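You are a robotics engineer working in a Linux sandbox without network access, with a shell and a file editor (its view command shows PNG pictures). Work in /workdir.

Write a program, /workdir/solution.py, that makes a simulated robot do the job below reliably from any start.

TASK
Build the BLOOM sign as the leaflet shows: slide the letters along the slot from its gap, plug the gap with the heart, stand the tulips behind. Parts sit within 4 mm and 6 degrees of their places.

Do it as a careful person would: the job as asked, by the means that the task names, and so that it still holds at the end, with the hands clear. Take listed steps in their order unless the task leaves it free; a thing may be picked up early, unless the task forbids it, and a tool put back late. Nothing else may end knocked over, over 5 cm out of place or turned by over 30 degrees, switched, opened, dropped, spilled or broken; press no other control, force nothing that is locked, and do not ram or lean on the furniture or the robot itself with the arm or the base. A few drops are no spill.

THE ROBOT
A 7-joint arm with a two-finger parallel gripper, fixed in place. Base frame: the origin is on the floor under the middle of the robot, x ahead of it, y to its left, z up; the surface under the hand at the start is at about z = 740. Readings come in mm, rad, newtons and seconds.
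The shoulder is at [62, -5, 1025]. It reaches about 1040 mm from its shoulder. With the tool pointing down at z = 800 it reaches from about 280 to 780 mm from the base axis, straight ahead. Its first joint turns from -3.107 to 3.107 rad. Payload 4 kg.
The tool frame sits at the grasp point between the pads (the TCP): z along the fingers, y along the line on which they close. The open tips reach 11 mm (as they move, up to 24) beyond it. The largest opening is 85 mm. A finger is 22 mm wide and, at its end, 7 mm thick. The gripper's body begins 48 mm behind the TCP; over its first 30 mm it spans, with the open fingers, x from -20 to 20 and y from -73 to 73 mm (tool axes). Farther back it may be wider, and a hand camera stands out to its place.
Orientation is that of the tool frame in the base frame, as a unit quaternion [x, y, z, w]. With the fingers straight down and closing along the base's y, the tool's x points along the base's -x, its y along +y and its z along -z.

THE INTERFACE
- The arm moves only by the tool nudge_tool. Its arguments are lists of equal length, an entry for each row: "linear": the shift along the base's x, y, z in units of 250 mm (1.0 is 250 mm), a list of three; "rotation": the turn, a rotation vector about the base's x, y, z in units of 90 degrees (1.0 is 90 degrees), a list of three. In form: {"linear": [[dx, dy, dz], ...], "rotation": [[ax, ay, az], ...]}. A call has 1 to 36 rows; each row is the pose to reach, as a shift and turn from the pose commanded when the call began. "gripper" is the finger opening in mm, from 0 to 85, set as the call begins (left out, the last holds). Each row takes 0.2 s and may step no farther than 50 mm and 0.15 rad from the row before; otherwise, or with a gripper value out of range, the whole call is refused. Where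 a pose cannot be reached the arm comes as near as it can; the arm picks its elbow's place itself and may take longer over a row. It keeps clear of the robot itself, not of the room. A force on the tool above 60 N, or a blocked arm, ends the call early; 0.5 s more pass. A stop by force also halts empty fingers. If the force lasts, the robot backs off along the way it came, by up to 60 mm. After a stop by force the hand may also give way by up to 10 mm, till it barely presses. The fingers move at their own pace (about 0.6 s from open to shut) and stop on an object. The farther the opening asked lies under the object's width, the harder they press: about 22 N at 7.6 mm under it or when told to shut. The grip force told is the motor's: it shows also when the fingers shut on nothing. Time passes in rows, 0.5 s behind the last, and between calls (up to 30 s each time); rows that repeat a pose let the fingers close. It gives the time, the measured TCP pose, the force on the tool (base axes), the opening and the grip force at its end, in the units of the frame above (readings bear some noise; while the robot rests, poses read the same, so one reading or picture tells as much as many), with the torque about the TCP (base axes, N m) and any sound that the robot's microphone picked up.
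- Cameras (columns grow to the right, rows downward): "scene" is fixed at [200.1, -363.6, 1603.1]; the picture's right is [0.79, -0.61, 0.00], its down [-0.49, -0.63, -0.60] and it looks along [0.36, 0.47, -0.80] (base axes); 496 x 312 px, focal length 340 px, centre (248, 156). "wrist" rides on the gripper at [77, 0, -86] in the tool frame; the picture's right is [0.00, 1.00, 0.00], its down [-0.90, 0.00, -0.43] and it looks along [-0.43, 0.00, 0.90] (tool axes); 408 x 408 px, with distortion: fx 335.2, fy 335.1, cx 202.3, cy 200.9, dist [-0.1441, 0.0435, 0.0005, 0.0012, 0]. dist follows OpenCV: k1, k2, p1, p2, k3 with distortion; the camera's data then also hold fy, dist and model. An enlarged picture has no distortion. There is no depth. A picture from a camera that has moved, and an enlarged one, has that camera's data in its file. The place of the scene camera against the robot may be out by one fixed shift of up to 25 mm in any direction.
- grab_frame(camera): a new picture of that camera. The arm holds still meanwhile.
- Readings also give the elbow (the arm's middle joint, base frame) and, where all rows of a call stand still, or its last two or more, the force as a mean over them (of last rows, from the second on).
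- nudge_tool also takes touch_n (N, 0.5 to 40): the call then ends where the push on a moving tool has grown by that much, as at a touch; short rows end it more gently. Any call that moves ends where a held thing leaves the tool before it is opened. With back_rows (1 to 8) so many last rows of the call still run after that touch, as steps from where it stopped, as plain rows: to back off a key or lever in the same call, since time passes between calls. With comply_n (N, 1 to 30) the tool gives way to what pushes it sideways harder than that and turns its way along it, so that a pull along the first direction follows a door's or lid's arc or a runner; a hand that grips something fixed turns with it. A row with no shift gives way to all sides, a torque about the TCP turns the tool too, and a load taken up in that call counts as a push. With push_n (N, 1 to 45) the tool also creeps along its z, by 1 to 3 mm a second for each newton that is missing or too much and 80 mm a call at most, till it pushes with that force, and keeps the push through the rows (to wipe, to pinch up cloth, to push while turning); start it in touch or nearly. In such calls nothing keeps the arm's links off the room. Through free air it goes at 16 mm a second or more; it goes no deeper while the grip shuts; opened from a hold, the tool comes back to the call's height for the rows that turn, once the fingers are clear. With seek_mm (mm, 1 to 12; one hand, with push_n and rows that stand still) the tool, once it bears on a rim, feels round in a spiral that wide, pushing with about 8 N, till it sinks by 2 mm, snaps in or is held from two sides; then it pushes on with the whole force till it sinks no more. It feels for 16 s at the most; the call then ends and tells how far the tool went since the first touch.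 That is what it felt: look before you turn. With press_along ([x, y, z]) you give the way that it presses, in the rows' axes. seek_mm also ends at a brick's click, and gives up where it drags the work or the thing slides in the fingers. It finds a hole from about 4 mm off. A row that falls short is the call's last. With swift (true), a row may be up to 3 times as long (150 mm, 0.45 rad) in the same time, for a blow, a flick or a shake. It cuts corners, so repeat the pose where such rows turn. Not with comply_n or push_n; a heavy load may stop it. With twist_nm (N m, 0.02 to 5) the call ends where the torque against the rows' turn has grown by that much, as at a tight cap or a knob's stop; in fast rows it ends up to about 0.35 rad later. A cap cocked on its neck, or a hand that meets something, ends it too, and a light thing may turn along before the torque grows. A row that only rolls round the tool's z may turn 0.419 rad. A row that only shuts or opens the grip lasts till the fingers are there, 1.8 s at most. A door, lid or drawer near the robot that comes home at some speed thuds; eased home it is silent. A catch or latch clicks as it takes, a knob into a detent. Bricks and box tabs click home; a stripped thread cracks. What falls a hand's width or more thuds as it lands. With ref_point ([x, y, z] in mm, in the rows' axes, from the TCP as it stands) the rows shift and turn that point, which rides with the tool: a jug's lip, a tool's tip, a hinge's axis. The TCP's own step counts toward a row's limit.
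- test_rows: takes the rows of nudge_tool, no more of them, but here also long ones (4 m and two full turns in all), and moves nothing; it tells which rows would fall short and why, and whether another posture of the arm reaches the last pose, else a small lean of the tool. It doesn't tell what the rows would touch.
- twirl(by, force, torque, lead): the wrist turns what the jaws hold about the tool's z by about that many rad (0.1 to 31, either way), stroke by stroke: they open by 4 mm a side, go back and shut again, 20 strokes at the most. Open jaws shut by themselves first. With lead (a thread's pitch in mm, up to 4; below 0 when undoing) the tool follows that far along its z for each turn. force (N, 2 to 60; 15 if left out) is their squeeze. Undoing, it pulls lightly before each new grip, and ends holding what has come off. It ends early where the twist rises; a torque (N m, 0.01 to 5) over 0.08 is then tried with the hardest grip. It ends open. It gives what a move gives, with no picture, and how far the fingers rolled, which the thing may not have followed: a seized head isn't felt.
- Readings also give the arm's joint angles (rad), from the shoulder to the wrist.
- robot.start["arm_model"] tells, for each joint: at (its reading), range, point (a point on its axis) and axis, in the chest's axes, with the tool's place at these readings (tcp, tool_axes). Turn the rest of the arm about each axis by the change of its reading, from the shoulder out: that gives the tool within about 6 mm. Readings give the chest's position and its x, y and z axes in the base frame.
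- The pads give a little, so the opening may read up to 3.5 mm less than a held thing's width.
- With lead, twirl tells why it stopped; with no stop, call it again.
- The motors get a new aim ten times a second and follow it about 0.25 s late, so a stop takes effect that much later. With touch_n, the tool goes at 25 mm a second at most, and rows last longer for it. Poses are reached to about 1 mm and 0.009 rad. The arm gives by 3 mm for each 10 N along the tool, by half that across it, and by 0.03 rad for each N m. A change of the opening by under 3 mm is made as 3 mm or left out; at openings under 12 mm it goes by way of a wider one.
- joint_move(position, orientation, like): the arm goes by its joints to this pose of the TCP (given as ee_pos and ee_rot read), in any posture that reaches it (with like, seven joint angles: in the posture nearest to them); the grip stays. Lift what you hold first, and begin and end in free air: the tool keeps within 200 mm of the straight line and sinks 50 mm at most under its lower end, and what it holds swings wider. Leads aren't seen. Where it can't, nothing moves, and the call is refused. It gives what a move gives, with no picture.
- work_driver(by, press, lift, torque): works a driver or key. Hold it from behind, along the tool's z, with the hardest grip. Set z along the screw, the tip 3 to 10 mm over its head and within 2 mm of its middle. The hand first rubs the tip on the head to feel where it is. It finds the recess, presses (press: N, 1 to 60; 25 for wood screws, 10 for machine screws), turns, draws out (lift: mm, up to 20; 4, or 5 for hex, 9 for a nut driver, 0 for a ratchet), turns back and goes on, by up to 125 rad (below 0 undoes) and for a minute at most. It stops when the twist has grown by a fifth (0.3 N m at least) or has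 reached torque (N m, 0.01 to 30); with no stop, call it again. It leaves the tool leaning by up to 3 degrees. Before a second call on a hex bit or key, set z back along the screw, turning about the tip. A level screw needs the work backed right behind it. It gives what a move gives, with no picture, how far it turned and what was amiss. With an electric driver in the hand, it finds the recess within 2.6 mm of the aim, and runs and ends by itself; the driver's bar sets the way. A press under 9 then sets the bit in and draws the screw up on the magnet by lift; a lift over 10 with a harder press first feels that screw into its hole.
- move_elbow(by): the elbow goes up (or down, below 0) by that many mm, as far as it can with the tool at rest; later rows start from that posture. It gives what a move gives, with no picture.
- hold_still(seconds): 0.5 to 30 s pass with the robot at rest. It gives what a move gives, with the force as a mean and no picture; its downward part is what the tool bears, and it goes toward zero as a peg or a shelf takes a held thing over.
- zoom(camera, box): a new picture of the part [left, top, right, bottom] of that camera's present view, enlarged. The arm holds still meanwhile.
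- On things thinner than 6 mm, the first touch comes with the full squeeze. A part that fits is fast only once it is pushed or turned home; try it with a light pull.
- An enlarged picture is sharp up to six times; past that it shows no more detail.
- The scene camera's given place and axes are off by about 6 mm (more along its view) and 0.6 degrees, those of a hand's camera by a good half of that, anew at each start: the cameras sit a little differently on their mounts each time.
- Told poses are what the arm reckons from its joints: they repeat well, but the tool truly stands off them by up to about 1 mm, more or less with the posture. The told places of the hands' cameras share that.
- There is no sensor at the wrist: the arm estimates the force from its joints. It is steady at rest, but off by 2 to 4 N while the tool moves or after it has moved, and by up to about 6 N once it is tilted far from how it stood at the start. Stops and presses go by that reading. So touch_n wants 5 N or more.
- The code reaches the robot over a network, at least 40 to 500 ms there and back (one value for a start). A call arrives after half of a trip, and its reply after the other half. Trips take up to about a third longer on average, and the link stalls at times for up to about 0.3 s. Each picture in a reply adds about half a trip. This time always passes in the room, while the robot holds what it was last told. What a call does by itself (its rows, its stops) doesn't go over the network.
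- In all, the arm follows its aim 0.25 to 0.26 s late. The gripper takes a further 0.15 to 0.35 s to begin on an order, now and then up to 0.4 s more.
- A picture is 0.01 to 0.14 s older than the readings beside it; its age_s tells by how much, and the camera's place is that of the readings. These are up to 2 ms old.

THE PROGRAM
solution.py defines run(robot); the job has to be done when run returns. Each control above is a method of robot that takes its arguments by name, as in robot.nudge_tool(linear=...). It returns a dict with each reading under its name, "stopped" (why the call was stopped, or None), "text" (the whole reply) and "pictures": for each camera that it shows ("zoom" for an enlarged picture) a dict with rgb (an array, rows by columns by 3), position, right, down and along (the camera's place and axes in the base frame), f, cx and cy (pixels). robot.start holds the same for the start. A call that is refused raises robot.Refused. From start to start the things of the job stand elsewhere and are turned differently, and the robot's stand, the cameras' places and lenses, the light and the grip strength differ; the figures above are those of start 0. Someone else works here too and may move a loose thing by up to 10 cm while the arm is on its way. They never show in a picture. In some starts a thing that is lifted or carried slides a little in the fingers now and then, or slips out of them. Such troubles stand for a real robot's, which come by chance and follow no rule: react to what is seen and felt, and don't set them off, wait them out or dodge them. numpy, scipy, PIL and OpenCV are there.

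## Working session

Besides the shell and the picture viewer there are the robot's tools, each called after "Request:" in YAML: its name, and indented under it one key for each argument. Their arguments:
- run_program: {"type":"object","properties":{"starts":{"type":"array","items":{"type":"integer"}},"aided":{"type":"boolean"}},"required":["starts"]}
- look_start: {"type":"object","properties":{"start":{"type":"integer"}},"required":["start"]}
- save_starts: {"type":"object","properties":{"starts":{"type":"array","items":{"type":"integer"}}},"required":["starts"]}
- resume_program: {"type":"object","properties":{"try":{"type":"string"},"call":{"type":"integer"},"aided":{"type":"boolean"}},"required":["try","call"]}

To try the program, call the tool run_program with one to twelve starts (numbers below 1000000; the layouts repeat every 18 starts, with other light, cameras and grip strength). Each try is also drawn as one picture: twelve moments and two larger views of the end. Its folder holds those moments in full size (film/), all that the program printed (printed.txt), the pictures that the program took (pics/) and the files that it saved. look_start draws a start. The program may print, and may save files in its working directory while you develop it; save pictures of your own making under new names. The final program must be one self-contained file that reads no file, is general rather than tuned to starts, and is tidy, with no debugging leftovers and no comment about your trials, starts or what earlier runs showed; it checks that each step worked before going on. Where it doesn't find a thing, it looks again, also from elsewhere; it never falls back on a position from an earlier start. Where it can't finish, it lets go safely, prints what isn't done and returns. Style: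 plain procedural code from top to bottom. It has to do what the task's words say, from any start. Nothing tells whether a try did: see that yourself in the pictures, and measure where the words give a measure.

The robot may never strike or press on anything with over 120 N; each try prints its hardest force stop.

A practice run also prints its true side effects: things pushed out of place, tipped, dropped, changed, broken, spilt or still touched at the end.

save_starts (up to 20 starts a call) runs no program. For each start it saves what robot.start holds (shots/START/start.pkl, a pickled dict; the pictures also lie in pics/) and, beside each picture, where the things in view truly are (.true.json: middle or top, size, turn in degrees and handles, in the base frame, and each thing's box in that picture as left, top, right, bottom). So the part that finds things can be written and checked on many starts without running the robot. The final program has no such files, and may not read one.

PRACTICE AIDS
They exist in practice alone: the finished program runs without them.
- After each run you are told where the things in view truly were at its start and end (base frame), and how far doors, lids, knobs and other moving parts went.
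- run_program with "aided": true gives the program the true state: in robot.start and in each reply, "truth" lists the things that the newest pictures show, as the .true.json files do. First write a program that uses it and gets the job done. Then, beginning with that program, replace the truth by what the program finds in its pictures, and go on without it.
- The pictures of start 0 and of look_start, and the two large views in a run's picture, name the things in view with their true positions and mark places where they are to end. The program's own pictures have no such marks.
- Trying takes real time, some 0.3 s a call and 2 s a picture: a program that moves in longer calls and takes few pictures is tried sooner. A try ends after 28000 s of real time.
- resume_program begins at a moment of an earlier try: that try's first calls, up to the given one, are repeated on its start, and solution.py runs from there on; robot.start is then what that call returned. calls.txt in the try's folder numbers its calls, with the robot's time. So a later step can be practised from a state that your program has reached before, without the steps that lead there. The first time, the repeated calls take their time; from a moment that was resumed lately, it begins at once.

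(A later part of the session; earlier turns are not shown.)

```bash
cd /workdir; cat src/10_head.py src/15_shapes.py src/20_arm.py
```

```text
"""Builds the BLOOM sign: letters along the slot, the heart in the gap, the tulips behind.

Lengths are in mm and poses are 4x4 matrices in the base frame. The plinth's frame lies in the
middle of its top, with x to the reader's right and y to the back.
"""
from types import SimpleNamespace

import cv2
import numpy as np
from scipy import ndimage
from scipy.optimize import least_squares, linear_sum_assignment, minimize
from scipy.spatial.transform import Rotation

# What the leaflet shows, from left to right.
WORD = ["B", "L", "O", "O", "M"]
TULIPS = ["red", "yellow", "purple"]

# The furniture.
TABLE_GUESS = 740.0
TABLE_RGB = np.array([147.0, 159.0, 144.0])
PLINTH_SIZE = (372.0, 90.0, 30.0)
CLEAT_SIZE, CLEAT_X = (60.0, 131.0, 12.0), 176.5
RACK_SIZE = (200.0, 50.0, 30.0)
LEAFLET_SIZE, LEAFLET_LEAN = (430.0, 4.0, 300.0), 26.0
HOLES = np.array([[-112.0, 24.0, 0.0], [0.0, 24.0, 0.0], [112.0, 24.0, 0.0]])
HOLE_RADIUS, HOLE_DEPTH = 4.25, 22.0
SLOT_Y, SLOT_END, SLOT_DEPTH, GAP_X, PITCH = -18.0, -172.0, 18.0, 140.0, 56.0

# Colours: hue, how far it may be off, least and most saturation.
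COLOURS = {"blue": (210, 20, 0.3, 1), "pink": (343, 17, 0.27, 1), "red": (2, 11, 0.38, 1),
           "yellow": (52, 12, 0.46, 1), "purple": (266, 22, 0.27, 1), "green": (108, 30, 0.26, 1),
           "orange": (26, 9, 0.35, 1), "pale": (39, 15, 0.15, 0.47), "table": (130, 60, 0.055, 0.24)}
GOOD_FIT, POOR_FIT = 0.6, 0.35
ROUNDS = 6

# The arm and the hand.
UPPER_ARM, FOREARM, WRIST_TO_TCP = 421.0, 314.5, 310.0
FINGERTIP, HOVER, REGRIP_COST = 11.0, 80.0, 8.0
CAMERA_AT = np.array([77.0, 0.0, -86.0])
CAMERA_ALONG = np.array([-0.43, 0.0, 0.903])
# Arcs to take pictures from: the camera's radius, the tool's lean, the bearings from the plinth's.
SURVEY = [(450, 33, (48, 24, 0, -24, -48)), (640, 35, (45, 27, 9, -9, -27, -45))]
SEARCH = [(690, 40, (52, 36, 18, 0, -18, -36, -52)), (440, 10, (48, 29, 10, -10, -29, -48))]
POINT_DOWN = np.diag([1.0, -1.0, -1.0])
UP = np.array([0.0, 0.0, 1.0])

world = SimpleNamespace()


class Setback(Exception):
    """A step did not work; the job may go on after a new look."""


# ---------------------------------------------------------------- geometry

def pose(position=(0, 0, 0), axes=np.eye(3)):
    matrix = np.eye(4)
    matrix[:3, :3], matrix[:3, 3] = axes, position
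    return matrix


def turn(axes, *degrees):
    return Rotation.from_euler(axes, degrees if len(axes) > 1 else degrees[0], degrees=True).as_matrix()


def spin(vector):
    return cv2.Rodrigues(np.array(vector, float))[0]


def spin_between(start, end):
    """The shortest rotation vector that takes one unit vector to another."""
    axis = np.cross(start, end)
    sine = np.linalg.norm(axis)
    return axis * np.arctan2(sine, np.dot(start, end)) / max(sine, 1e-9)


def apply(matrix, points):
    return np.asarray(points, float) @ matrix[:3, :3].T + matrix[:3, 3]


def shifted(matrix, shift):
    matrix = matrix.copy()
    matrix[..., :3, 3] += shift
    return matrix


def turned_about(point, axes):
    return pose(point, axes) @ pose(-np.asarray(point))


def unit(vector):
    return vector / np.linalg.norm(vector, axis=-1, keepdims=True)


def wrap(angle):
    return (angle + np.pi) % (2 * np.pi) - np.pi


def heading(vector):
    return np.degrees(np.arctan2(vector[1], vector[0]))


def angle_between(first, second):
    return np.degrees(np.arccos(np.clip(np.dot(unit(first), unit(second)), -1, 1)))


def box(frame, centre, size):
    """An obstacle: its pose and its half sizes."""
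    return frame @ pose(centre), np.array(size, float) / 2


def box_corners(obstacle):
    frame, half = obstacle
    return apply(frame, half * np.array([(x, y, z) for x in (-1, 1) for y in (-1, 1) for z in (-1, 1)]))


def distance_to(boxes, points):
    """How far each point is from the nearest of the boxes (below 0 inside)."""
    nearest = np.full(points.shape[:-1], np.inf)
    for frame, half in boxes:
        over = np.abs((points - frame[:3, 3]) @ frame[:3, :3]) - half
        outside = np.linalg.norm(np.maximum(over, 0), axis=-1)
        nearest = np.minimum(nearest, outside + np.minimum(over.max(-1), 0))
    return nearest


# ---------------------------------------------------------------- the things' shapes

def mirrored(half):
    return half + [(-x, z) for x, z in half[::-1] if x]


def oval(quarter, middle):
    half = [(x, middle - z) for x, z in quarter[::-1]] + [(x, middle + z) for x, z in quarter[1:]]
    return mirrored(half)


# Outlines (x, z) from the middle of the foot's underside, each followed by its holes.
OUTLINES = {
    "B": [[(-26, 20), (-26, 33.6), (-22.7, 33.6), (-22.7, 70.4), (-26, 70.4), (-26, 84), (12, 83.8), (17.7, 81.2),
           (22.1, 77), (24.8, 70), (23.9, 61.2), (20.8, 56.4), (13.1, 52.1), (18.9, 50.3), (23.4, 46.4),
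           (26, 39), (25.1, 30.1), (22.1, 25.3), (15.8, 21.5), (8, 20)],
          [(-2.8, 57.1), (2.5, 57.5), (4.9, 61), (4.9, 66.5), (2.5, 70), (-2.8, 70.4)],
          [(-2.8, 33.6), (3, 34), (5.4, 37.5), (5.4, 43.7), (3, 47.2), (-2.8, 47.6)]],
    "L": [[(-26, 20), (-26, 33.5), (-21.9, 33.5), (-21.9, 70.4), (-26, 70.4), (-26, 84), (9.5, 84), (9.5, 70.4),
           (1.7, 70.4), (1.7, 33.5), (9.1, 33.5), (9.1, 41.5), (26, 41.5), (26, 20)]],
    "O": [oval([(26, 0), (25.2, 9), (23, 18.7), (17.8, 26), (9.3, 31), (0, 32)], 51),
          oval([(4.5, 0), (4, 14), (0, 17.8)], 51)],
    "M": [[(-26, 20), (-26, 33.5), (-23.6, 33.5), (-23.6, 70.4), (-26, 70.4), (-26, 84), (-4.4, 84), (0.4, 58.9),
           (5.1, 84), (26, 84), (26, 70.4), (23.6, 70.4), (23.6, 33.5), (26, 33.5), (26, 20), (8.1, 20),
           (8.1, 33.5), (10.3, 33.5), (10.3, 61), (2.8, 21), (-4.7, 21), (-12.2, 59), (-12.3, 33.5),
           (-10.4, 33.5), (-10.4, 20)]],
    "heart": [mirrored([(0, 18), (8, 18), (8, 25.9), (19.4, 35.3), (24, 41.3), (26, 49), (23.9, 56.2), (18.1, 60.8),
                        (10.6, 61.5), (4, 58.2), (0, 50.9)])]}
THICKNESS = 14.0
TULIP_LENGTH, HEAD_AT, HEAD_RADIUS, STEM_RADIUS = 144.0, 124.0, 16.0, 4.0
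HEAD_PROFILE = [(9, 104), (13, 109), (15.5, 116), (16, 124), (14.5, 135), (12, 142)]


def solids(*clouds):
    """A layer of one colour made of convex solids, each given by its points."""
    ends = np.cumsum([len(cloud) for cloud in clouds])
    return SimpleNamespace(points=np.vstack(clouds), faces=[],
                           solids=[np.arange(end - len(cloud), end) for cloud, end in zip(clouds, ends)])


def cut_out(rings):
    """A layer of one colour cut from a board: its two faces and the strips of its edge."""
    flat = np.vstack(rings)
    count, outer = len(flat), np.arange(len(rings[0]))
    face = np.split(np.arange(count), np.cumsum([len(ring) for ring in rings])[:-1])
    return SimpleNamespace(points=np.vstack([np.insert(flat, 1, y, axis=1) for y in (-THICKNESS / 2, THICKNESS / 2)]),
                           faces=[face, [ring + count for ring in face]],
                           solids=[np.array([i, j, j + count, i + count]) for i, j in zip(outer, np.roll(outer, 1))])


def lathed(profile):
    angles = np.radians(np.arange(0, 360, 22.5))
    return np.array([(radius * np.cos(a), radius * np.sin(a), z) for radius, z in profile for a in angles])


def make_shape(kind, layers, boxes, balls=(), rests=()):
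    """`layers` has the main colour first; `rests` are the ways in which the thing can lie on a table."""
    colour = next(iter(layers))
    points = layers[colour].points
    return SimpleNamespace(kind=kind, colour=colour, layers=layers, boxes=boxes, balls=np.array(balls, float),
                           rests=rests, middle=(points.min(0) + points.max(0)) / 2,
                           points=np.vstack([layer.points for layer in layers.values()]))


def block_shape(kind):
    """A letter or the heart on its foot."""
    if kind == "heart":
        colour, length, top, slope, foot = "pink", 62, 61.5, 6.6, [((0, 0, 9), (62, 24, 18))]
    else:
        colour, length, top, slope = "blue", 56, 84, 3.7
        foot = [((0, 0, 3.75), (56, 24, 7.5)), ((0, 0, 14), (56, THICKNESS, 14))]
    layers = {colour: cut_out(OUTLINES[kind]), "pale": solids(*[box_corners(box(np.eye(4), *b)) for b in foot])}
    balls = [(x, 0, z, 12) for x in np.linspace(11 - length / 2, length / 2 - 11, 3)
             for z in np.linspace(12, top - 10, 4)]
    rests = [np.eye(3), turn("x", 90 + slope), turn("x", -90 - slope), turn("y", 90), turn("y", -90), turn("x", 180)]
    shape = make_shape(kind, layers, foot + [((0, 0, top / 2), (52, THICKNESS, top))], balls, rests)
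    shape.length, shape.top = length, top
    return shape


def tulip_shape(colour):
    """A tulip, from the tip of its stem up."""
    layers = {colour: solids(lathed(HEAD_PROFILE)), "green": solids(lathed([(3.5, 0), (4, 0.5), (4, 104)]))}
    boxes = [((0, 0, 52), (7.5, 7.5, 104)), ((0, 0, HEAD_AT), (29, 29, 40))]
    balls = [(0, 0, z, STEM_RADIUS) for z in range(4, 104, 8)] + [(0, 0, z, 15.5) for z in (119, 129)]
    return make_shape("tulip", layers, boxes, balls, [turn("y", -84.3)])


def top_only(shape):
    """The shape with its main colour alone."""
    return SimpleNamespace(**vars(shape) | {"layers": {shape.colour: shape.layers[shape.colour]}})


def rack_shape():
    block = (0, 0, -RACK_SIZE[2] / 2), RACK_SIZE
    return make_shape("rack", {"pale": solids(box_corners(box(np.eye(4), *block)))}, [block])


SHAPES = {kind: block_shape(kind) for kind in OUTLINES} | {colour: tulip_shape(colour) for colour in TULIPS}
RACK = rack_shape()

# Where the parts belong, in the plinth's frame.
GAP = pose((GAP_X, SLOT_Y, -SLOT_DEPTH))
HOMES = [(name, pose((SLOT_END + PITCH * (i + 0.5), SLOT_Y, -SLOT_DEPTH))) for i, name in enumerate(WORD)]
HOMES += [("heart", GAP)] + [(name, pose(hole - HOLE_DEPTH * UP)) for name, hole in zip(TULIPS, HOLES)]


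# ---------------------------------------------------------------- the arm

def tool_pose():
    return pose(world.reading["ee_pos"], Rotation.from_quat(world.reading["ee_rot"]).as_matrix())


def tool_axes(side, pitch=0.0):
    """Fingers down, the camera toward the heading `side`, the fingers leaning that way by `pitch`."""
    return turn("ZY", side, -pitch) @ POINT_DOWN


def bearing(point):
    return heading(point - world.shoulder)


def on_table(azimuth, radius, height=0.0):
    return np.append(world.shoulder[:2] + radius * turn("z", azimuth)[:2, 0], world.table + height)


def in_plinth(frame):
    return np.linalg.inv(world.plinth) @ frame


def posture(tools):
    """With the elbow up: the wrist's distance from the shoulder, its bend and its roll."""
    wrist = tools[..., :3, 3] - WRIST_TO_TCP * tools[..., :3, 2] - world.shoulder
    x, y, z = np.moveaxis(wrist, -1, 0)
    stretch, out = np.linalg.norm(wrist, axis=-1), np.hypot(x, y)
    cosine = (stretch ** 2 + FOREARM ** 2 - UPPER_ARM ** 2) / (2 * stretch * FOREARM)
    slope = np.arctan2(z, out) - np.arccos(np.clip(cosine, -1, 1))
    forearm = np.stack([x / out * np.cos(slope), y / out * np.cos(slope), np.sin(slope)], -1)
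    x, y, z = np.moveaxis(np.einsum("...i,...ij->...j", forearm, tools[..., :3, :3]), -1, 0)
    return stretch, np.arccos(np.clip(z, -1, 1)), np.arctan2(y, x)


def reachable(tools):
    stretch, bend, roll = posture(tools)
    return (stretch > 290) & (stretch < 718) & (bend > 0.35) & (bend < 1.92) & (np.abs(roll) < 2.85)


def finger_advance(opening):
    """How far the fingertips stand out beyond where they are when fully open."""
    return np.sqrt(57.5 ** 2 - (opening / 2 - 5.5) ** 2) - 44


def hand_balls(opening):
    """The hand as balls (x, y, z, radius) in the tool frame."""
    y, ahead = opening / 2, finger_advance(opening)
    balls = [(x, y + 3.6, z + ahead, 3.8) for x in (-8, 0, 8) for z in (8, 0, -8, -16, -23)]
    balls += [(x, y + 8, ahead - 28, 9) for x in (-11, 11)]
    balls += [(x, y / 2 + 10, ahead / 2 - 52, 9) for x in (-11, 11)]
    balls += [(x, (y + 25) * (1 - f) + 60 * f, (ahead - 40) * (1 - f) + (1.5 * ahead - 87) * f, 9)
              for x in (-6, 6) for f in (0, 0.33, 0.66, 1)]
    balls += [(x, -y, z, radius) for x, y, z, radius in balls]
    balls += [(0, y, -72, 24) for y in (-22, 0, 22)] + [(0, 0, z, 42) for z in (-108, -130)]
    balls += [(0, 0, z, 48) for z in range(-160, -320, -30)]
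    balls += [(82, 0, -98, 22), (55, 0, -112, 13)] + [(60, y, -150, 24) for y in (-32, 0, 32)]
    balls += [(-48, y, z, 19) for y in (-7, 7) for z in (-90, -112)]
    return np.array(balls, float)


def things(ignore=None):
    """The furniture and the loose parts as boxes."""
    boxes = list(world.furniture)
    for part in world.parts:
        if part is not ignore and part is not world.held and part.pose is not None:
            boxes += [box(part.pose, *piece) for piece in part.shape.boxes]
    return boxes


def obstacles():
    return things() + [box(np.eye(4), (0, 0, world.table - 50), (4000, 4000, 100))]


def ball_centres(tools, balls):
    tools = np.asarray(tools)
    return balls[:, :3] @ tools[:, :3, :3].transpose(0, 2, 1) + tools[:, None, :3, 3]


def clearance(tools, balls, boxes):
    """For each tool pose, the least distance between the balls and the boxes."""
    return (distance_to(boxes, ball_centres(tools, balls)) - balls[:, 3]).min(1)


def load_balls():
    """What the hand holds as balls in the tool frame."""
    if world.held is None:
        return np.zeros((0, 4))
    balls = world.held.shape.balls
    return np.column_stack([apply(world.in_hand, balls[:, :3]), balls[:, 3]])


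def load_reach():
    """How far under the TCP the load would hang if it swung down between the pads."""
    balls = load_balls()
    return (np.linalg.norm(balls[:, :3], axis=1) + balls[:, 3]).max(initial=0)


def follow(poses, **options):
    """Sends poses as rows. Returns whether the arm got to the last one without being stopped."""
    base = tool_pose()
    poses = [row for start, goal in zip([base] + poses, poses) for row in straight(start, goal, 49.0, 0.147)]
    for first in range(0, len(poses), 36):
        rows = poses[first:first + 36]
        turns = [Rotation.from_matrix(row[:3, :3] @ base[:3, :3].T).as_rotvec() for row in rows]
        world.reading = world.robot.nudge_tool(
            linear=[((row[:3, 3] - base[:3, 3]) / 250).tolist() for row in rows],
            rotation=[(vector / (np.pi / 2)).tolist() for vector in turns], **options)
        base = rows[-1]
        if world.reading["stopped"] or "out of reach" in world.reading["text"]:
            return False
    return True


def straight(start, goal, step, angle=0.12):
    shift = goal[:3, 3] - start[:3, 3]
    vector = Rotation.from_matrix(goal[:3, :3] @ start[:3, :3].T).as_rotvec()
    count = int(max(np.linalg.norm(shift) / step, np.linalg.norm(vector) / angle)) + 1
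    return [pose(start[:3, 3] + shift * f, spin(vector * f) @ start[:3, :3])
            for f in np.arange(1, count + 1) / count]


def move(goal, step=40.0, **options):
    return follow(straight(tool_pose(), goal, step), **options)


def move_by(shift, step=40.0, **options):
    return move(shifted(tool_pose(), np.array(shift, float)), step, **options)


def set_fingers(opening):
    follow([tool_pose()], gripper=float(opening))
    return world.reading["gripper_width"]


def to_polar(tool, roll_near):
    """A pose as the wrist's bearing and radius, the TCP's height, the tool's lean (2) and its roll."""
    wrist = tool[:3, 3] - WRIST_TO_TCP * tool[:3, 2] - world.shoulder
    azimuth = np.arctan2(wrist[1], wrist[0])
    axes = spin(-azimuth * UP) @ tool[:3, :3]
    lean = spin_between(-UP, axes[:, 2])
    roll = np.radians(heading(spin(-lean) @ axes[:, 0]))
    return np.array([azimuth, np.hypot(wrist[0], wrist[1]), tool[2, 3], lean[0], lean[1],
                     roll_near + wrap(roll - roll_near)])


def from_polar(polar):
    azimuth, radius, height, lean_x, lean_y, roll = polar
    axes = spin(azimuth * UP) @ spin([lean_x, lean_y, 0]) @ spin(roll * UP) @ POINT_DOWN
    position = world.shoulder + radius * np.array([np.cos(azimuth), np.sin(azimuth), 0]) + WRIST_TO_TCP * axes[:, 2]
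    return pose((position[0], position[1], height), axes)


def within_reach(polar):
    """The same pose, drawn in or pushed out as far as the arm needs it."""
    rise = polar[2] + WRIST_TO_TCP * np.cos(np.hypot(polar[3], polar[4])) - world.shoulder[2]
    radius = np.clip(polar[1], np.sqrt(max(280 ** 2 - rise ** 2, 0)), np.sqrt(max(720 ** 2 - rise ** 2, 0)))
    return np.r_[polar[0], radius, polar[2:]]


def swing(*corners):
    """Rows through polar poses."""
    rows = []
    for start, end in zip(corners, corners[1:]):
        change = end - start
        angle = abs(change[0]) + np.hypot(change[3], change[4])
        length = abs(change[0]) * max(start[1], end[1]) + np.hypot(change[1], change[2]) + WRIST_TO_TCP * angle
        count = int(max(length / 46, (angle + abs(change[5])) / 0.14)) + 1
        rows += [from_polar(within_reach(start + change * i / count)) for i in range(1, count + 1)]
    return rows


def halfway(start, end, aside):
    """The polar pose between two others, so many mm to the side of the direct way."""
    middle = (start + end) / 2
    way = unit((end - start)[:2] * (middle[1], 1) + 1e-6)
    return middle + np.r_[-aside * way[1] / middle[1], aside * way[0], 0, 0, 0, 0]


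def over_the_table(polar):
    return abs(in_plinth(from_polar(polar))[1, 3]) < 170


def travel(goal, opening=None, margin=22.0):
    """Goes to a pose in free air, as low as the things on the table allow. A load rather goes round them."""
    width = min(max(world.reading["gripper_width"], opening or 0), 85)
    balls, boxes = np.vstack([hand_balls(width), load_balls()]), obstacles()
    plumb_line = np.outer(np.linspace(0, -load_reach(), 6), UP)

    def room(tools):
        return np.minimum(clearance(tools, balls, boxes),
                          distance_to(boxes, np.array(tools)[:, None, :3, 3] + plumb_line).min(1) - 6)

    start = to_polar(tool_pose(), world.reading["joint angles"][6])
    end = to_polar(goal, posture(goal)[2])
    at_start, at_end = np.minimum(room([tool_pose(), goal]) - 3, margin)
    routes = [[(swing(start, end), margin)]]
    for height in np.arange(min(start[2], end[2]), world.table + 400, 25):
        first, last = (np.r_[polar[:2], max(polar[2], height), polar[3:]] for polar in (start, end))
        detours = [[halfway(first, last, aside)] for aside in (60, -60, 120, -120) if world.held]
        routes += [[(swing(start, first), at_start), (swing(first, *via, last), margin), (swing(last, end), at_end)]
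                   for via in [[]] + [via for via in detours if over_the_table(via[0])]]
    most, path = -np.inf, None
    for legs in routes:
        spare = min(room(rows).min() - needed for rows, needed in legs)
        if spare > min(most + 0.5, 0):
            most, path = spare, [row for rows, _ in legs for row in rows + rows[-1:] * (len(rows) > 1)]
        if spare > 0:
            break
    if room(path).min() < min(at_start, at_end, 4):
        raise Setback("no free way for the arm")
    arrived = follow(path, **({} if opening is None else {"gripper": float(opening)}))
    if world.held:
        check_hold()
    if not arrived or np.linalg.norm(tool_pose()[:3, 3] - goal[:3, 3]) > 8:
        raise Setback("the arm did not get where it was sent")


def raise_elbow():
    """Brings the arm to its plain posture, by a move in the joints if the shoulder has turned over."""
    if world.reading["joint angles"][1] < -0.2 or abs(world.reading["joint angles"][0]) > 2.6:
        move_by((world.table + 330 - tool_pose()[2, 3]) * UP)
        azimuth = bearing(tool_pose()[:3, 3])
        world.reading = world.robot.joint_move(
            position=on_table(azimuth, 480, 330).tolist(), like=[np.radians(azimuth), 0.3, 0, 1.5, 0, 1.3, 0],
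            orientation=Rotation.from_matrix(tool_axes(azimuth)).as_quat().tolist())
    world.reading = world.robot.move_elbow(by=300)
```

```bash
cd /workdir; cat src/30_cam.py src/40_fit.py src/50_survey.py
```

```text
# ---------------------------------------------------------------- pictures

def make_view(picture, on_wrist=True):
    """A picture with its camera; `free` marks the pixels that the fingers do not hide."""
    focal = np.array([picture["f"], picture.get("fy", picture["f"])])
    told = pose(picture["position"], np.column_stack([picture["right"], picture["down"], picture["along"]]))
    view = SimpleNamespace(rgb=picture["rgb"], told=told, focal=focal, on_wrist=on_wrist, masks={},
                           centre=np.array([picture["cx"], picture["cy"]]) - 0.5, dist=picture.get("dist"),
                           free=np.ones(picture["rgb"].shape[:2], np.uint8), range=None)
    view.taken = np.zeros_like(view.free)
    mount_camera(view, world.camera_fix)
    if on_wrist:
        view.tool = tool_pose()
        balls = hand_balls(min(world.reading["gripper_width"], 85))
        balls = balls[balls[:, 2] > -75]
        pixels, depths = project(view, apply(view.tool, balls[:, :3]))
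        for pixel, depth, radius in zip(pixels, depths, balls[:, 3]):
            cv2.circle(view.free, tuple(int(v) for v in pixel), int((radius + 1.5) * focal[0] / depth), 0, -1)
    return view


def mount_camera(view, fix):
    view.camera = view.told @ fix if view.on_wrist else view.told
    view.eye = view.camera[:3, 3]


def project(view, points):
    """Pixels and depths of points."""
    local = (points - view.eye) @ view.camera[:3, :3]
    depth = local[..., 2]
    flat = np.clip(local[..., :2] / np.maximum(depth, 5)[..., None], -3, 3)
    if view.dist is not None:
        k1, k2, p1, p2 = view.dist[:4]
        squared = (flat ** 2).sum(-1, keepdims=True)
        flat = flat * (1 + k1 * squared + k2 * squared ** 2 + 2 * (flat @ [[p2], [p1]])) + squared * [p2, p1]
    return flat * view.focal + view.centre, depth


def sample(view, image, points):
    """The image's values where a 2-D array of points shows, and whether it shows there."""
    pixels, depth = project(view, points)
    pixels = pixels.astype(np.float32)
    shown = (cv2.remap(view.free, pixels, None, cv2.INTER_NEAREST) > 0) & (depth > 5)
    return cv2.remap(image, pixels, None, cv2.INTER_LINEAR), shown


def look():
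    return make_view(world.robot.grab_frame(camera="wrist")["pictures"]["wrist"])


def look_closely(points, border=12):
    """An enlarged picture of the part of the present view that holds the points."""
    wide = world.overview[0]
    pixels = project(wide, apply(wide.tool @ np.linalg.inv(tool_pose()), points))[0]
    size = min(wide.free.shape)
    half = int(np.clip(np.ptp(pixels, axis=0).max() / 2 + border, size / 10, size / 2))
    u, v = np.clip((pixels.min(0) + pixels.max(0)) / 2, half, size - half).astype(int).tolist()
    reply = world.robot.zoom(camera="wrist", box=[u - half, v - half, u + half, v + half])
    return make_view(reply["pictures"]["zoom"])


def viewpoint(target, side, pitch, distance):
    """The tool pose that has the target in the middle of the wrist picture."""
    axes = tool_axes(side, pitch)
    return pose(target - axes @ (CAMERA_AT + distance * CAMERA_ALONG), axes)


def balance_light(views):
    """Sets the colour gains by the table, which fills most of the middle of these pictures."""
    middles = [view.rgb[np.ix_(*[np.arange(size // 4, size * 3 // 4) for size in view.free.shape])] for view in views]
    world.gains = TABLE_RGB / np.median(np.vstack([middle.reshape(-1, 3) for middle in middles]), axis=0)


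def colour_mask(view, colour):
    """1 where the picture has this colour."""
    if colour not in view.masks:
        balanced = (view.rgb * world.gains / 255).astype(np.float32)
        hue, saturation, value = cv2.split(cv2.cvtColor(balanced, cv2.COLOR_RGB2HSV))
        middle, spread, least, most = COLOURS[colour]
        near = np.abs((hue - middle + 180) % 360 - 180) <= spread
        view.masks[colour] = (near & (saturation >= least) & (saturation <= most) & (value > 0.07)).astype(np.float32)
    return view.masks[colour]


def level_grid(low, high, height, cell):
    x, y = np.meshgrid(np.arange(low[0], high[0], cell), np.arange(low[1], high[1], cell))
    return np.stack([x, y, np.full_like(x, height)], -1)


def agreement(views, colour, points):
    """For each point, the share of the views that show the colour there, and how many show the point."""
    hits, seen = np.zeros(points.shape[:-1], np.float32), np.zeros(points.shape[:-1], np.float32)
    for view in views:
        values, shown = sample(view, colour_mask(view, colour) * (1 - view.taken), points)
        hits += values * shown
        seen += shown
    return hits / np.maximum(seen, 1), seen


def find_slab(views, colour, size, allowed, cell=4.0):
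    """Finds a block of this colour and size on the table. Returns the pose of its top, or None."""
    points = level_grid(world.shoulder - 1000, world.shoulder + 1000, world.table + size[2], cell)
    share, ground = agreement(views, colour, points)[0] * allowed(points), agreement(views, "table", points)[0]
    reach = int(size[0] / 2 / cell) + 20
    x, y = np.meshgrid(*[np.arange(-reach, reach + 1) * cell] * 2)
    best = 0.3, None
    for yaw in np.radians(np.arange(0, 180, 3)):
        outside = np.maximum(np.abs(x * np.cos(yaw) + y * np.sin(yaw)) - size[0] / 2,
                             np.abs(y * np.cos(yaw) - x * np.sin(yaw)) - size[1] / 2)
        top, rim, around = [(inside / inside.sum()).astype(np.float32)
                            for inside in (outside < 0, np.abs(outside - 12) < 12, np.abs(outside - 45) < 20)]
        match = cv2.filter2D(share, -1, top - rim) * np.minimum(cv2.filter2D(ground, -1, around) / 0.7, 1)
        if match.max() > best[0]:
            best = match.max(), pose(points.reshape(-1, 3)[match.argmax()], spin(yaw * UP))
    slab = best[1]
    if slab is not None and slab[:3, 1] @ (slab[:3, 3] - world.shoulder) < 0:
        slab = slab @ pose(axes=turn("z", 180))
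    return slab


def in_work_area(points):
    radius = np.linalg.norm(points[..., :2] - world.shoulder[:2], axis=-1)
    return (radius > 220) & (radius < 950)


# ---------------------------------------------------------------- fitting shapes to pictures

def silhouette(view, layer, frame):
    """The window of the picture that a layer covers and its mask there, or None."""
    pixels, depth = project(view, apply(frame, layer.points))
    low = np.maximum(pixels.min(0), 0).astype(int)
    high = np.minimum(pixels.max(0) + 2, view.free.shape[::-1]).astype(int)
    if depth.min() < 20 or (high <= low).any():
        return None
    canvas = np.zeros((high - low)[::-1], np.uint8)
    pixels = ((pixels - low) * 16).astype(np.int32)
    for solid in layer.solids:
        cv2.fillConvexPoly(canvas, cv2.convexHull(pixels[solid]), 1, shift=4)
    for face in layer.faces:
        cv2.fillPoly(canvas, [pixels[ring] for ring in face], 1, shift=4)
    return np.s_[low[1]:high[1], low[0]:high[0]], canvas


def evidence(view, colour, main):
    """1 where the picture has the colour, -1 where not, 0 where the main colour or a known thing may hide it."""
    if (colour, main) not in view.masks:
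        mask = colour_mask(view, colour)
        votes = (2 * mask - 1) * view.free * (1 - view.taken)
        if colour != main:
            votes *= 1 - colour_mask(view, main) * (1 - mask)
        view.masks[colour, main] = cv2.GaussianBlur(votes, None, 1.0)
    return view.masks[colour, main]


def take(views, shape, frame):
    """Marks a thing's pixels as explained, so that no other thing is fitted to them."""
    for view in views:
        drawn = silhouette(view, shape.layers[shape.colour], frame)
        if drawn:
            canvas = np.zeros_like(view.taken)
            canvas[drawn[0]] = drawn[1]
            view.taken |= cv2.dilate(canvas, np.ones((3, 3))) & (colour_mask(view, shape.colour) > 0)
            view.masks = {key: mask for key, mask in view.masks.items() if key in COLOURS}


def support(views, shape, frame, colour):
    """The evidence under one layer's silhouettes and their visible area, both in square mm."""
    total = area = 0.0
    middle = apply(frame, shape.middle)
    for view in views:
        drawn = silhouette(view, shape.layers[colour], frame)
        if drawn:
            window, canvas = drawn
            scale = (view.range or np.linalg.norm(middle - view.eye)) ** 2 / view.focal[0] ** 2
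            total += scale * float((evidence(view, colour, shape.colour)[window] * canvas).sum())
            area += scale * np.count_nonzero(view.free[window] & canvas)
    return total, area


def score(views, shape, frame):
    return sum(support(views, shape, frame, colour)[0] * (0.5 if colour == "pale" else 1) for colour in shape.layers)


def quality(views, shape, frame, colour=None):
    """From -1 to 1: how well the pictures bear out the thing at this pose."""
    total, area = support(views, shape, frame, colour or shape.colour)
    return total / max(area, 300)


def filled(views, shape, frame, share=0.78):
    """Whether the thing's colour fills its silhouettes at this pose, whatever else of that colour is near."""
    coloured = area = 0
    for view in views:
        drawn = silhouette(view, shape.layers[shape.colour], frame)
        if drawn:
            inside = view.free[drawn[0]] & drawn[1]
            coloured += float((colour_mask(view, shape.colour)[drawn[0]] * inside).sum())
            area += np.count_nonzero(inside)
    return coloured > share * max(area, 100)


def showing(views, point):
    """The views that have the point well inside, each told how far away it is."""
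    chosen = []
    for view in views:
        pixel, view.range = project(view, point)
        if view.range > 30 and (pixel > -10).all() and (pixel < np.array(view.free.shape[::-1]) + 10).all():
            chosen.append(view)
    return chosen


# Ways to move a pose, each as a shift and a turn in the base frame.
SLIDING = np.eye(6)[[0, 1, 5]]
FREELY = np.eye(6)


def shifts_along(*axes):
    return np.column_stack([axes, np.zeros((len(axes), 3))])


def turns_about(*axes):
    return np.column_stack([np.zeros((len(axes), 3)), axes])


def refine(views, shape, frame, ways, step=4.0, precision=0.1, pivot=None):
    """Moves a pose in the given ways to where its silhouettes fit best. Returns the score and the pose."""
    pivot = apply(frame, shape.middle) if pivot is None else pivot
    lever = np.linalg.norm(shape.points - shape.middle, axis=1).max() * 0.6

    def moved(amounts):
        motion = amounts @ ways
        return shifted(turned_about(pivot, spin(motion[3:] / lever)) @ frame, motion[:3])

    simplex = step * (np.eye(len(ways) + 1, len(ways), -1) - 1 / (len(ways) + 1))
    result = minimize(lambda amounts: -score(views, shape, moved(amounts)), simplex[0], method="Nelder-Mead",
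                      options={"initial_simplex": simplex, "xatol": precision, "fatol": 1e9, "maxfev": 70 * len(ways)})
    return -result.fun, moved(result.x)


def find_hole(view, centre):
    """The pixel of the middle of a round hole near this point of the plinth's top, or None."""
    brightness = (view.rgb[..., 0].astype(np.float32) / 255) ** 2
    grid = level_grid(centre - 16, centre + 16, centre[2], 0.5)
    patch, shown = sample(view, brightness, grid)
    radius = np.hypot(*np.meshgrid(*[np.arange(-6.5, 7, 0.5)] * 2))
    match = cv2.matchTemplate(patch, (radius > HOLE_RADIUS).astype(np.float32), cv2.TM_CCOEFF_NORMED)
    row, column = np.array(np.unravel_index(match.argmax(), match.shape)) + 13
    if match.max() < 0.6 or not shown[row - 12:row + 13, column - 12:column + 13].all():
        return None
    angles, radii = np.radians(np.arange(0, 360, 7.5)), np.arange(1.5, 7.1, 0.1)
    spokes = np.column_stack([np.cos(angles), np.sin(angles), 0 * angles])
    rise = np.maximum(np.diff(sample(view, brightness, grid[row, column] + spokes[:, None] * radii[:, None])[0]), 0)
    edges = (rise ** 3 @ (radii[1:] - 0.05)) / ((rise ** 3).sum(1) + 1e-20)
    circle = least_squares(lambda c: spokes[:, :2] @ c[:2] + c[2] - edges, [0, 0, HOLE_RADIUS],
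                           loss="cauchy", f_scale=0.15)
    if np.mean(np.abs(circle.fun) < 0.35) < 0.65 or abs(circle.x[2] - HOLE_RADIUS) > 0.7:
        return None
    return project(view, grid[row, column] + np.append(circle.x[:2], 0))[0]


def sighted_holes(views):
    found = [(view, hole, find_hole(view, apply(world.plinth, hole))) for view in views for hole in HOLES]
    return [sighting for sighting in found if sighting[2] is not None]


def hole_errors(sightings, plinth):
    """By how many mm the holes of a plinth at this pose miss the sightings."""
    errors = []
    for view, hole, seen in sightings:
        pixel, depth = project(view, apply(plinth, hole))
        errors.extend((pixel - seen) * depth / view.focal)
    return np.array(errors)


def moved_plinth(x, y, along_ends, z=0.0):
    return world.plinth @ pose((x, y, z), spin(UP * along_ends / HOLES[-1, 0]))


def calibrate(views):
    """Works out the wrist camera's true mounting and the plinth's pose from the plinth's holes."""
    sightings = sighted_holes(views)
    if len(sightings) < 10:
        raise Setback("the plinth's holes are not seen")

    def errors(values):
        world.camera_fix = pose(values[4:7], spin(values[7:] / 300))
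        for view in views:
            mount_camera(view, world.camera_fix)
        return np.r_[hole_errors(sightings, moved_plinth(*values[:4])), 0.05 * values[4:]]

    result = least_squares(errors, np.zeros(10), loss="soft_l1", f_scale=0.3)
    if np.median(np.abs(errors(result.x))) > 0.6:
        raise Setback("the pictures of the plinth do not agree")
    world.plinth = moved_plinth(*result.x[:4])
    world.table = world.plinth[2, 3] - PLINTH_SIZE[2]


def update_plinth(views):
    """Follows the plinth within the play of its cleats. Returns how many holes were seen."""
    sightings = sighted_holes(views)
    if sightings:
        result = least_squares(lambda values: np.r_[hole_errors(sightings, moved_plinth(*values)),
                                                    values * (0.05, 0.05, 0.4)], np.zeros(3))
        if np.abs(result.x).max() < 5:
            world.plinth = moved_plinth(*result.x)
    return len(sightings)


# ---------------------------------------------------------------- finding things

def look_from_above(azimuth, radius, pitch):
    axes = tool_axes(azimuth, pitch)
    travel(pose(on_table(azimuth, radius, 410) - axes @ CAMERA_AT, axes), 85)
    return look()


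def survey_pictures(azimuth, arcs=SURVEY):
    """Pictures from high above the table, along one arc and back along the next."""
    views = []
    for radius, pitch, offsets in arcs:
        way = 1 if wrap(np.radians(bearing(tool_pose()[:3, 3]) - azimuth)) > 0 else -1
        views += [look_from_above(azimuth + way * offset, radius, pitch) for offset in offsets]
    return views


def fixed_boxes():
    """The plinth and the cleats that hold it."""
    length, width, height = PLINTH_SIZE
    cleats = [box(world.plinth, (x, 0, CLEAT_SIZE[2] / 2 - height), CLEAT_SIZE) for x in (-CLEAT_X, CLEAT_X)]
    return [box(world.plinth, (0, 0, -height / 2), PLINTH_SIZE)] + cleats


def find_rack(views):
    """The drying block as a box, or None."""
    plinth = fixed_boxes()
    rack = find_slab(views, "pale", RACK_SIZE, lambda points: in_work_area(points) & (distance_to(plinth, points) > 19))
    if rack is None:
        return None
    return box(refine(showing(views, rack[:3, 3]), RACK, rack, SLIDING)[1], *RACK.boxes[0])


def find_leaflet(views, cell=3.0):
    """The leaflet as a box, or None. Its lower edge is a long step from dark to bright behind the plinth."""
    points = apply(world.plinth, level_grid((-750, 110), (750, 350), -PLINTH_SIZE[2], cell))
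    steps = seen = 0
    for view in views:
        brightness = np.log(view.rgb.mean(2, dtype=np.float32) + 20)
        (behind, shown), (ahead, also) = (sample(view, brightness, points + y * world.plinth[:3, 1]) for y in (3, -6))
        steps, seen = steps + np.clip(behind - ahead, -0.2, 0.2) * (shown & also), seen + (shown & also)
    steps = (steps / np.maximum(seen, 1)).astype(np.float32)
    width, _, height = LEAFLET_SIZE
    reach, best = int(width / 2 / cell), (0.07, None)
    for yaw in range(-40, 41):
        end = np.rint(reach * turn("z", yaw)[:2, 0]).astype(int)
        line = cv2.line(np.zeros((2 * reach + 1,) * 2, np.float32), reach - end, reach + end, 1)
        match = cv2.filter2D(steps, -1, line / line.sum(), borderType=cv2.BORDER_CONSTANT)
        if match.max() > best[0]:
            axes = world.plinth[:3, :3] @ turn("ZX", yaw, -LEAFLET_LEAN)
            best = match.max(), box(pose(points.reshape(-1, 3)[match.argmax()], axes), (0, 0, height / 2), LEAFLET_SIZE)
    return best[1]


def find_furniture(views):
    world.furniture = fixed_boxes() + [found for found in (find_rack(views), find_leaflet(views)) if found]


def seeds(views, colour, count):
    """Up to so many places where the pictures agree on this colour, the clearest first."""
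    layers = [apply(world.plinth, level_grid((-720, -330), (720, 420), height - PLINTH_SIZE[2], 6))
              for height in range(10, 170, 12)]
    points = np.array(layers)
    share, seen = agreement(views, colour, points.reshape(-1, *points.shape[2:]))
    votes = (np.maximum(share - 0.5, 0) * np.sqrt(seen)).reshape(points.shape[:3])
    votes = ndimage.uniform_filter(votes * in_work_area(points) * (distance_to(world.furniture, points) > 4), (3, 5, 5))
    for _ in range(count):
        if votes.max() < 0.03:
            return
        seed = points.reshape(-1, 3)[votes.argmax()]
        votes[np.linalg.norm((points - seed) * (1, 1, 0.5), axis=-1) < 32] = 0
        yield seed


def resting(shape, axes, point, floor):
    """The pose with these axes that has the shape's middle over the point and stands on that height."""
    frame = pose(point - axes @ shape.middle, axes)
    return shifted(frame, UP * (floor - apply(frame, shape.points)[:, 2].min()))


def floor_under(point, upright):
    """The height of the table, of a top, or of the slot's floor under a point."""
    x, y, _ = apply(np.linalg.inv(world.plinth), point)
    if upright and abs(x) < -SLOT_END and abs(y - SLOT_Y) < 8:
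        return world.plinth[2, 3] - SLOT_DEPTH
    top = np.append(point[:2], world.plinth[2, 3] - 1)
    return world.plinth[2, 3] if distance_to(world.furniture, top) < 0 else world.table


def fit_block(views, shape, seed, rests):
    """The best score and pose of a letter or the heart that rests near the seed."""
    frames = [resting(shape, turn("z", yaw) @ rest, seed, floor_under(seed, rest[2, 2] > 0.9))
              for rest in rests for yaw in range(0, 360, 20)]
    frames.sort(key=lambda frame: -score(views, shape, frame))
    fits = [refine(views, shape, frame, SLIDING, 6, 1) for frame in frames[:2 + len(rests) // 2]]
    best = max(fits, key=lambda fit: fit[0])[1]
    turned = pose(best[:3, 3], best[:3, :3] @ turn("z", 180))
    return max((refine(views, shape, frame, SLIDING, 3, 0.3) for frame in (best, turned)), key=lambda fit: fit[0])


def tulip_ways(frame):
    return np.vstack([FREELY[:3], turns_about(*frame[:3, :2].T)])


def fit_tulip(views, shape, seed):
    """The best score and pose of a tulip whose head is near the seed."""
    seed = apply(refine(views, top_only(shape), pose(seed - shape.middle), FREELY[:3], 8, 1)[1], shape.middle)
    turns = [turn("ZY", yaw, tilt) for tilt in (2, 8, 20, 35, 50, 65, 76, 84, 92, 100) for yaw in range(0, 360, 6)]
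    frames = [pose(seed - axes @ shape.middle, axes) for axes in turns]
    frames = [frame for frame in frames if frame[2, 3] > world.table - 15] or frames
    best = max(frames, key=lambda frame: support(views, shape, frame, "green")[0])
    return refine(views, shape, best, tulip_ways(best), 3, 0.3)


def clearly_better(fit, other):
    return other if other[0] > fit[0] + 0.12 * abs(fit[0]) else fit


def fit_thing(views, shapes, seed):
    """For each shape, its best score and pose at the seed. The plainest way of standing there is preferred."""
    views = showing(views, seed)
    if shapes[0].kind == "tulip":
        return [fit_tulip(views, shape, seed) for shape in shapes]

    def good(fits):
        shape, (_, frame) = max(zip(shapes, fits), key=lambda pair: pair[1][0])
        return quality(views, shape, frame) > GOOD_FIT and quality(views, shape, frame, "pale") > -0.4

    fits = [fit_block(views, shape, seed, shape.rests[:1]) for shape in shapes]
    if not good(fits):
        fits = [clearly_better(fit, fit_block(views, shape, seed, shape.rests[1:])) for shape, fit in zip(shapes, fits)]
    if not good(fits):
        fits = [clearly_better(fit, refine(views, shape, fit[1], FREELY, 8, 0.5)) for shape, fit in zip(shapes, fits)]
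    return fits


def find_parts(views, parts):
    """Gives each of these parts its pose, if it is seen."""
    for colour in dict.fromkeys(part.shape.colour for part in parts):
        wanted = [part for part in parts if part.shape.colour == colour]
        shapes = list({part.shape.kind: part.shape for part in wanted}.values())
        finds, sure = [], 0
        for seed in seeds(views, colour, 2 * len(wanted) + 4):
            fits = fit_thing(views, shapes, seed)
            shape, (_, frame) = max(zip(shapes, fits), key=lambda pair: pair[1][0])
            merit = quality(showing(views, seed), shape, frame)
            sure += merit > GOOD_FIT
            if merit > POOR_FIT:
                take(views, shape, frame)
                finds.append({shape.kind: fit for shape, fit in zip(shapes, fits)})
            if sure == len(wanted):
                break
        if finds:
            scores = np.array([[fits[part.shape.kind][0] for fits in finds] for part in wanted])
            for row, column in zip(*linear_sum_assignment(-scores)):
                wanted[row].pose = finds[column][wanted[row].shape.kind][1]


def find_sign():
    """Finds the plinth, first roughly with the room's camera, and calibrates the wrist camera on its holes."""
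    world.furniture = [box(np.eye(4), (0, 0, world.table), (4000, 4000, 2 * TULIP_LENGTH + 12))]
    scene = make_view(world.robot.grab_frame(camera="scene")["pictures"]["scene"], on_wrist=False)
    balance_light([scene])
    rough = find_slab([scene], "orange", PLINTH_SIZE, in_work_area)
    for azimuth in ([] if rough is None else [np.clip(bearing(rough[:3, 3]), -62, 62)]) + [0, -55, 55]:
        views = survey_pictures(azimuth)
        balance_light(views)
        world.plinth = find_slab(views, "orange", PLINTH_SIZE, in_work_area)
        if world.plinth is not None:
            break
    else:
        raise Setback("the plinth is not seen")
    world.furniture += [found for found in [find_leaflet(views)] if found]
    holes, front, close = apply(world.plinth, HOLES), bearing(world.plinth[:3, 3]), []
    stops = [(2, side, 0, 245) for side in (150, 50, -50, -150)]
    stops += [(1, -140, 15, 330), (1, -80, -15, 350), (1, 0, 25, 300), (1, 80, -15, 350), (1, 140, 15, 330)]
    for hole, side, pitch, distance in stops:
        tool = viewpoint(holes[hole], front + side, pitch, distance)
        if reachable(tool) and clearance([tool], hand_balls(85), obstacles())[0] > 5:
            travel(tool, 85)
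            close.append(look())
    for _ in range(2):
        calibrate(views + close)
    return views if abs(azimuth - front) < 8 else survey_pictures(front)


def still_there(views, part):
    return part.pose is not None and filled(views, part.shape, part.pose, 0.65 if part.placed else 0.78)


def update_parts(views):
    """Keeps the poses that the pictures bear out and looks for the other parts."""
    for view in views:
        view.taken[:], view.masks = 0, {}
    for part in world.parts:
        if still_there(views, part):
            take(views, part.shape, part.pose)
        else:
            part.pose, part.placed = None, False
    find_parts(views, [part for part in world.parts if part.pose is None])


def take_stock(views):
    """Brings the furniture and the parts up to date, with more pictures if these leave a doubt."""
    world.overview = views
    find_furniture(views)
    update_parts(views)
    if not all(still_there(views, part) for part in world.parts):
        update_parts(views + survey_pictures(bearing(world.plinth[:3, 3]), SEARCH))


def centre_of(part):
    return apply(part.pose, part.shape.middle)


def close_viewpoints(part):
    """Two tool poses from which the camera sees a part broadside, unhidden and from different sides."""
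    marks = apply(part.pose, part.shape.balls[:, :3])
    target, boxes = (marks.min(0) + marks.max(0)) / 2, things(part)
    tools = np.array([viewpoint(target, side, pitch, distance) for side in range(0, 360, 15)
                      for pitch in (25, 10, -5, -20) for distance in (250, 310)])
    tools = tools[reachable(tools)]
    tools = tools[clearance(tools, hand_balls(85), obstacles()) > 25]
    if len(tools) < 2:
        raise Setback(f"no place to look at the {part.name} from")
    eyes = tools[:, :3, :3] @ CAMERA_AT + tools[:, :3, 3]
    sights = unit(eyes - target)
    facing = np.abs(sights @ part.pose[:3, :3])
    merit = np.sqrt(1 - facing[:, 2] ** 2) if part.shape.kind == "tulip" else facing[:, 1]
    merit = merit + 2 * np.mean([in_sight(eyes, mark, boxes) for mark in marks], axis=0)
    merit -= np.linalg.norm(eyes - target, axis=1) / 600 + np.abs(posture(tools)[2]) / 20
    first = merit.argmax()
    second = (merit + 2.5 * np.minimum(np.linalg.norm(sights - sights[first], axis=1), 0.8)).argmax()
    return tools[first], tools[second]


def hide_others(views, part):
    for other in world.parts:
        if other is not part and other.pose is not None and other.shape.colour == part.shape.colour:
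            take(views, other.shape, other.pose)


def inspect(part):
    """Measures a part from close by. Returns the pictures, or None if it turned out to be another letter."""
    views = []
    for tool in close_viewpoints(part):
        travel(tool, 85)
        views.append(look_closely(apply(part.pose, part.shape.points), border=20))
    hide_others(views, part)
    alike = [other for other in world.parts if other.shape.colour == part.shape.colour and not other.placed]
    rivals = list({other.name: other for other in alike + [part]}.values())
    fits = fit_thing(views, [rival.shape for rival in rivals], centre_of(part))
    winner, (_, frame) = max(zip(rivals, fits), key=lambda pair: pair[1][0])
    if quality(views, winner.shape, frame) < GOOD_FIT:
        raise Setback(f"the {part.name} is not where it was")
    part.pose = winner.pose
    winner.pose = frame
    return views if winner is part else None
```

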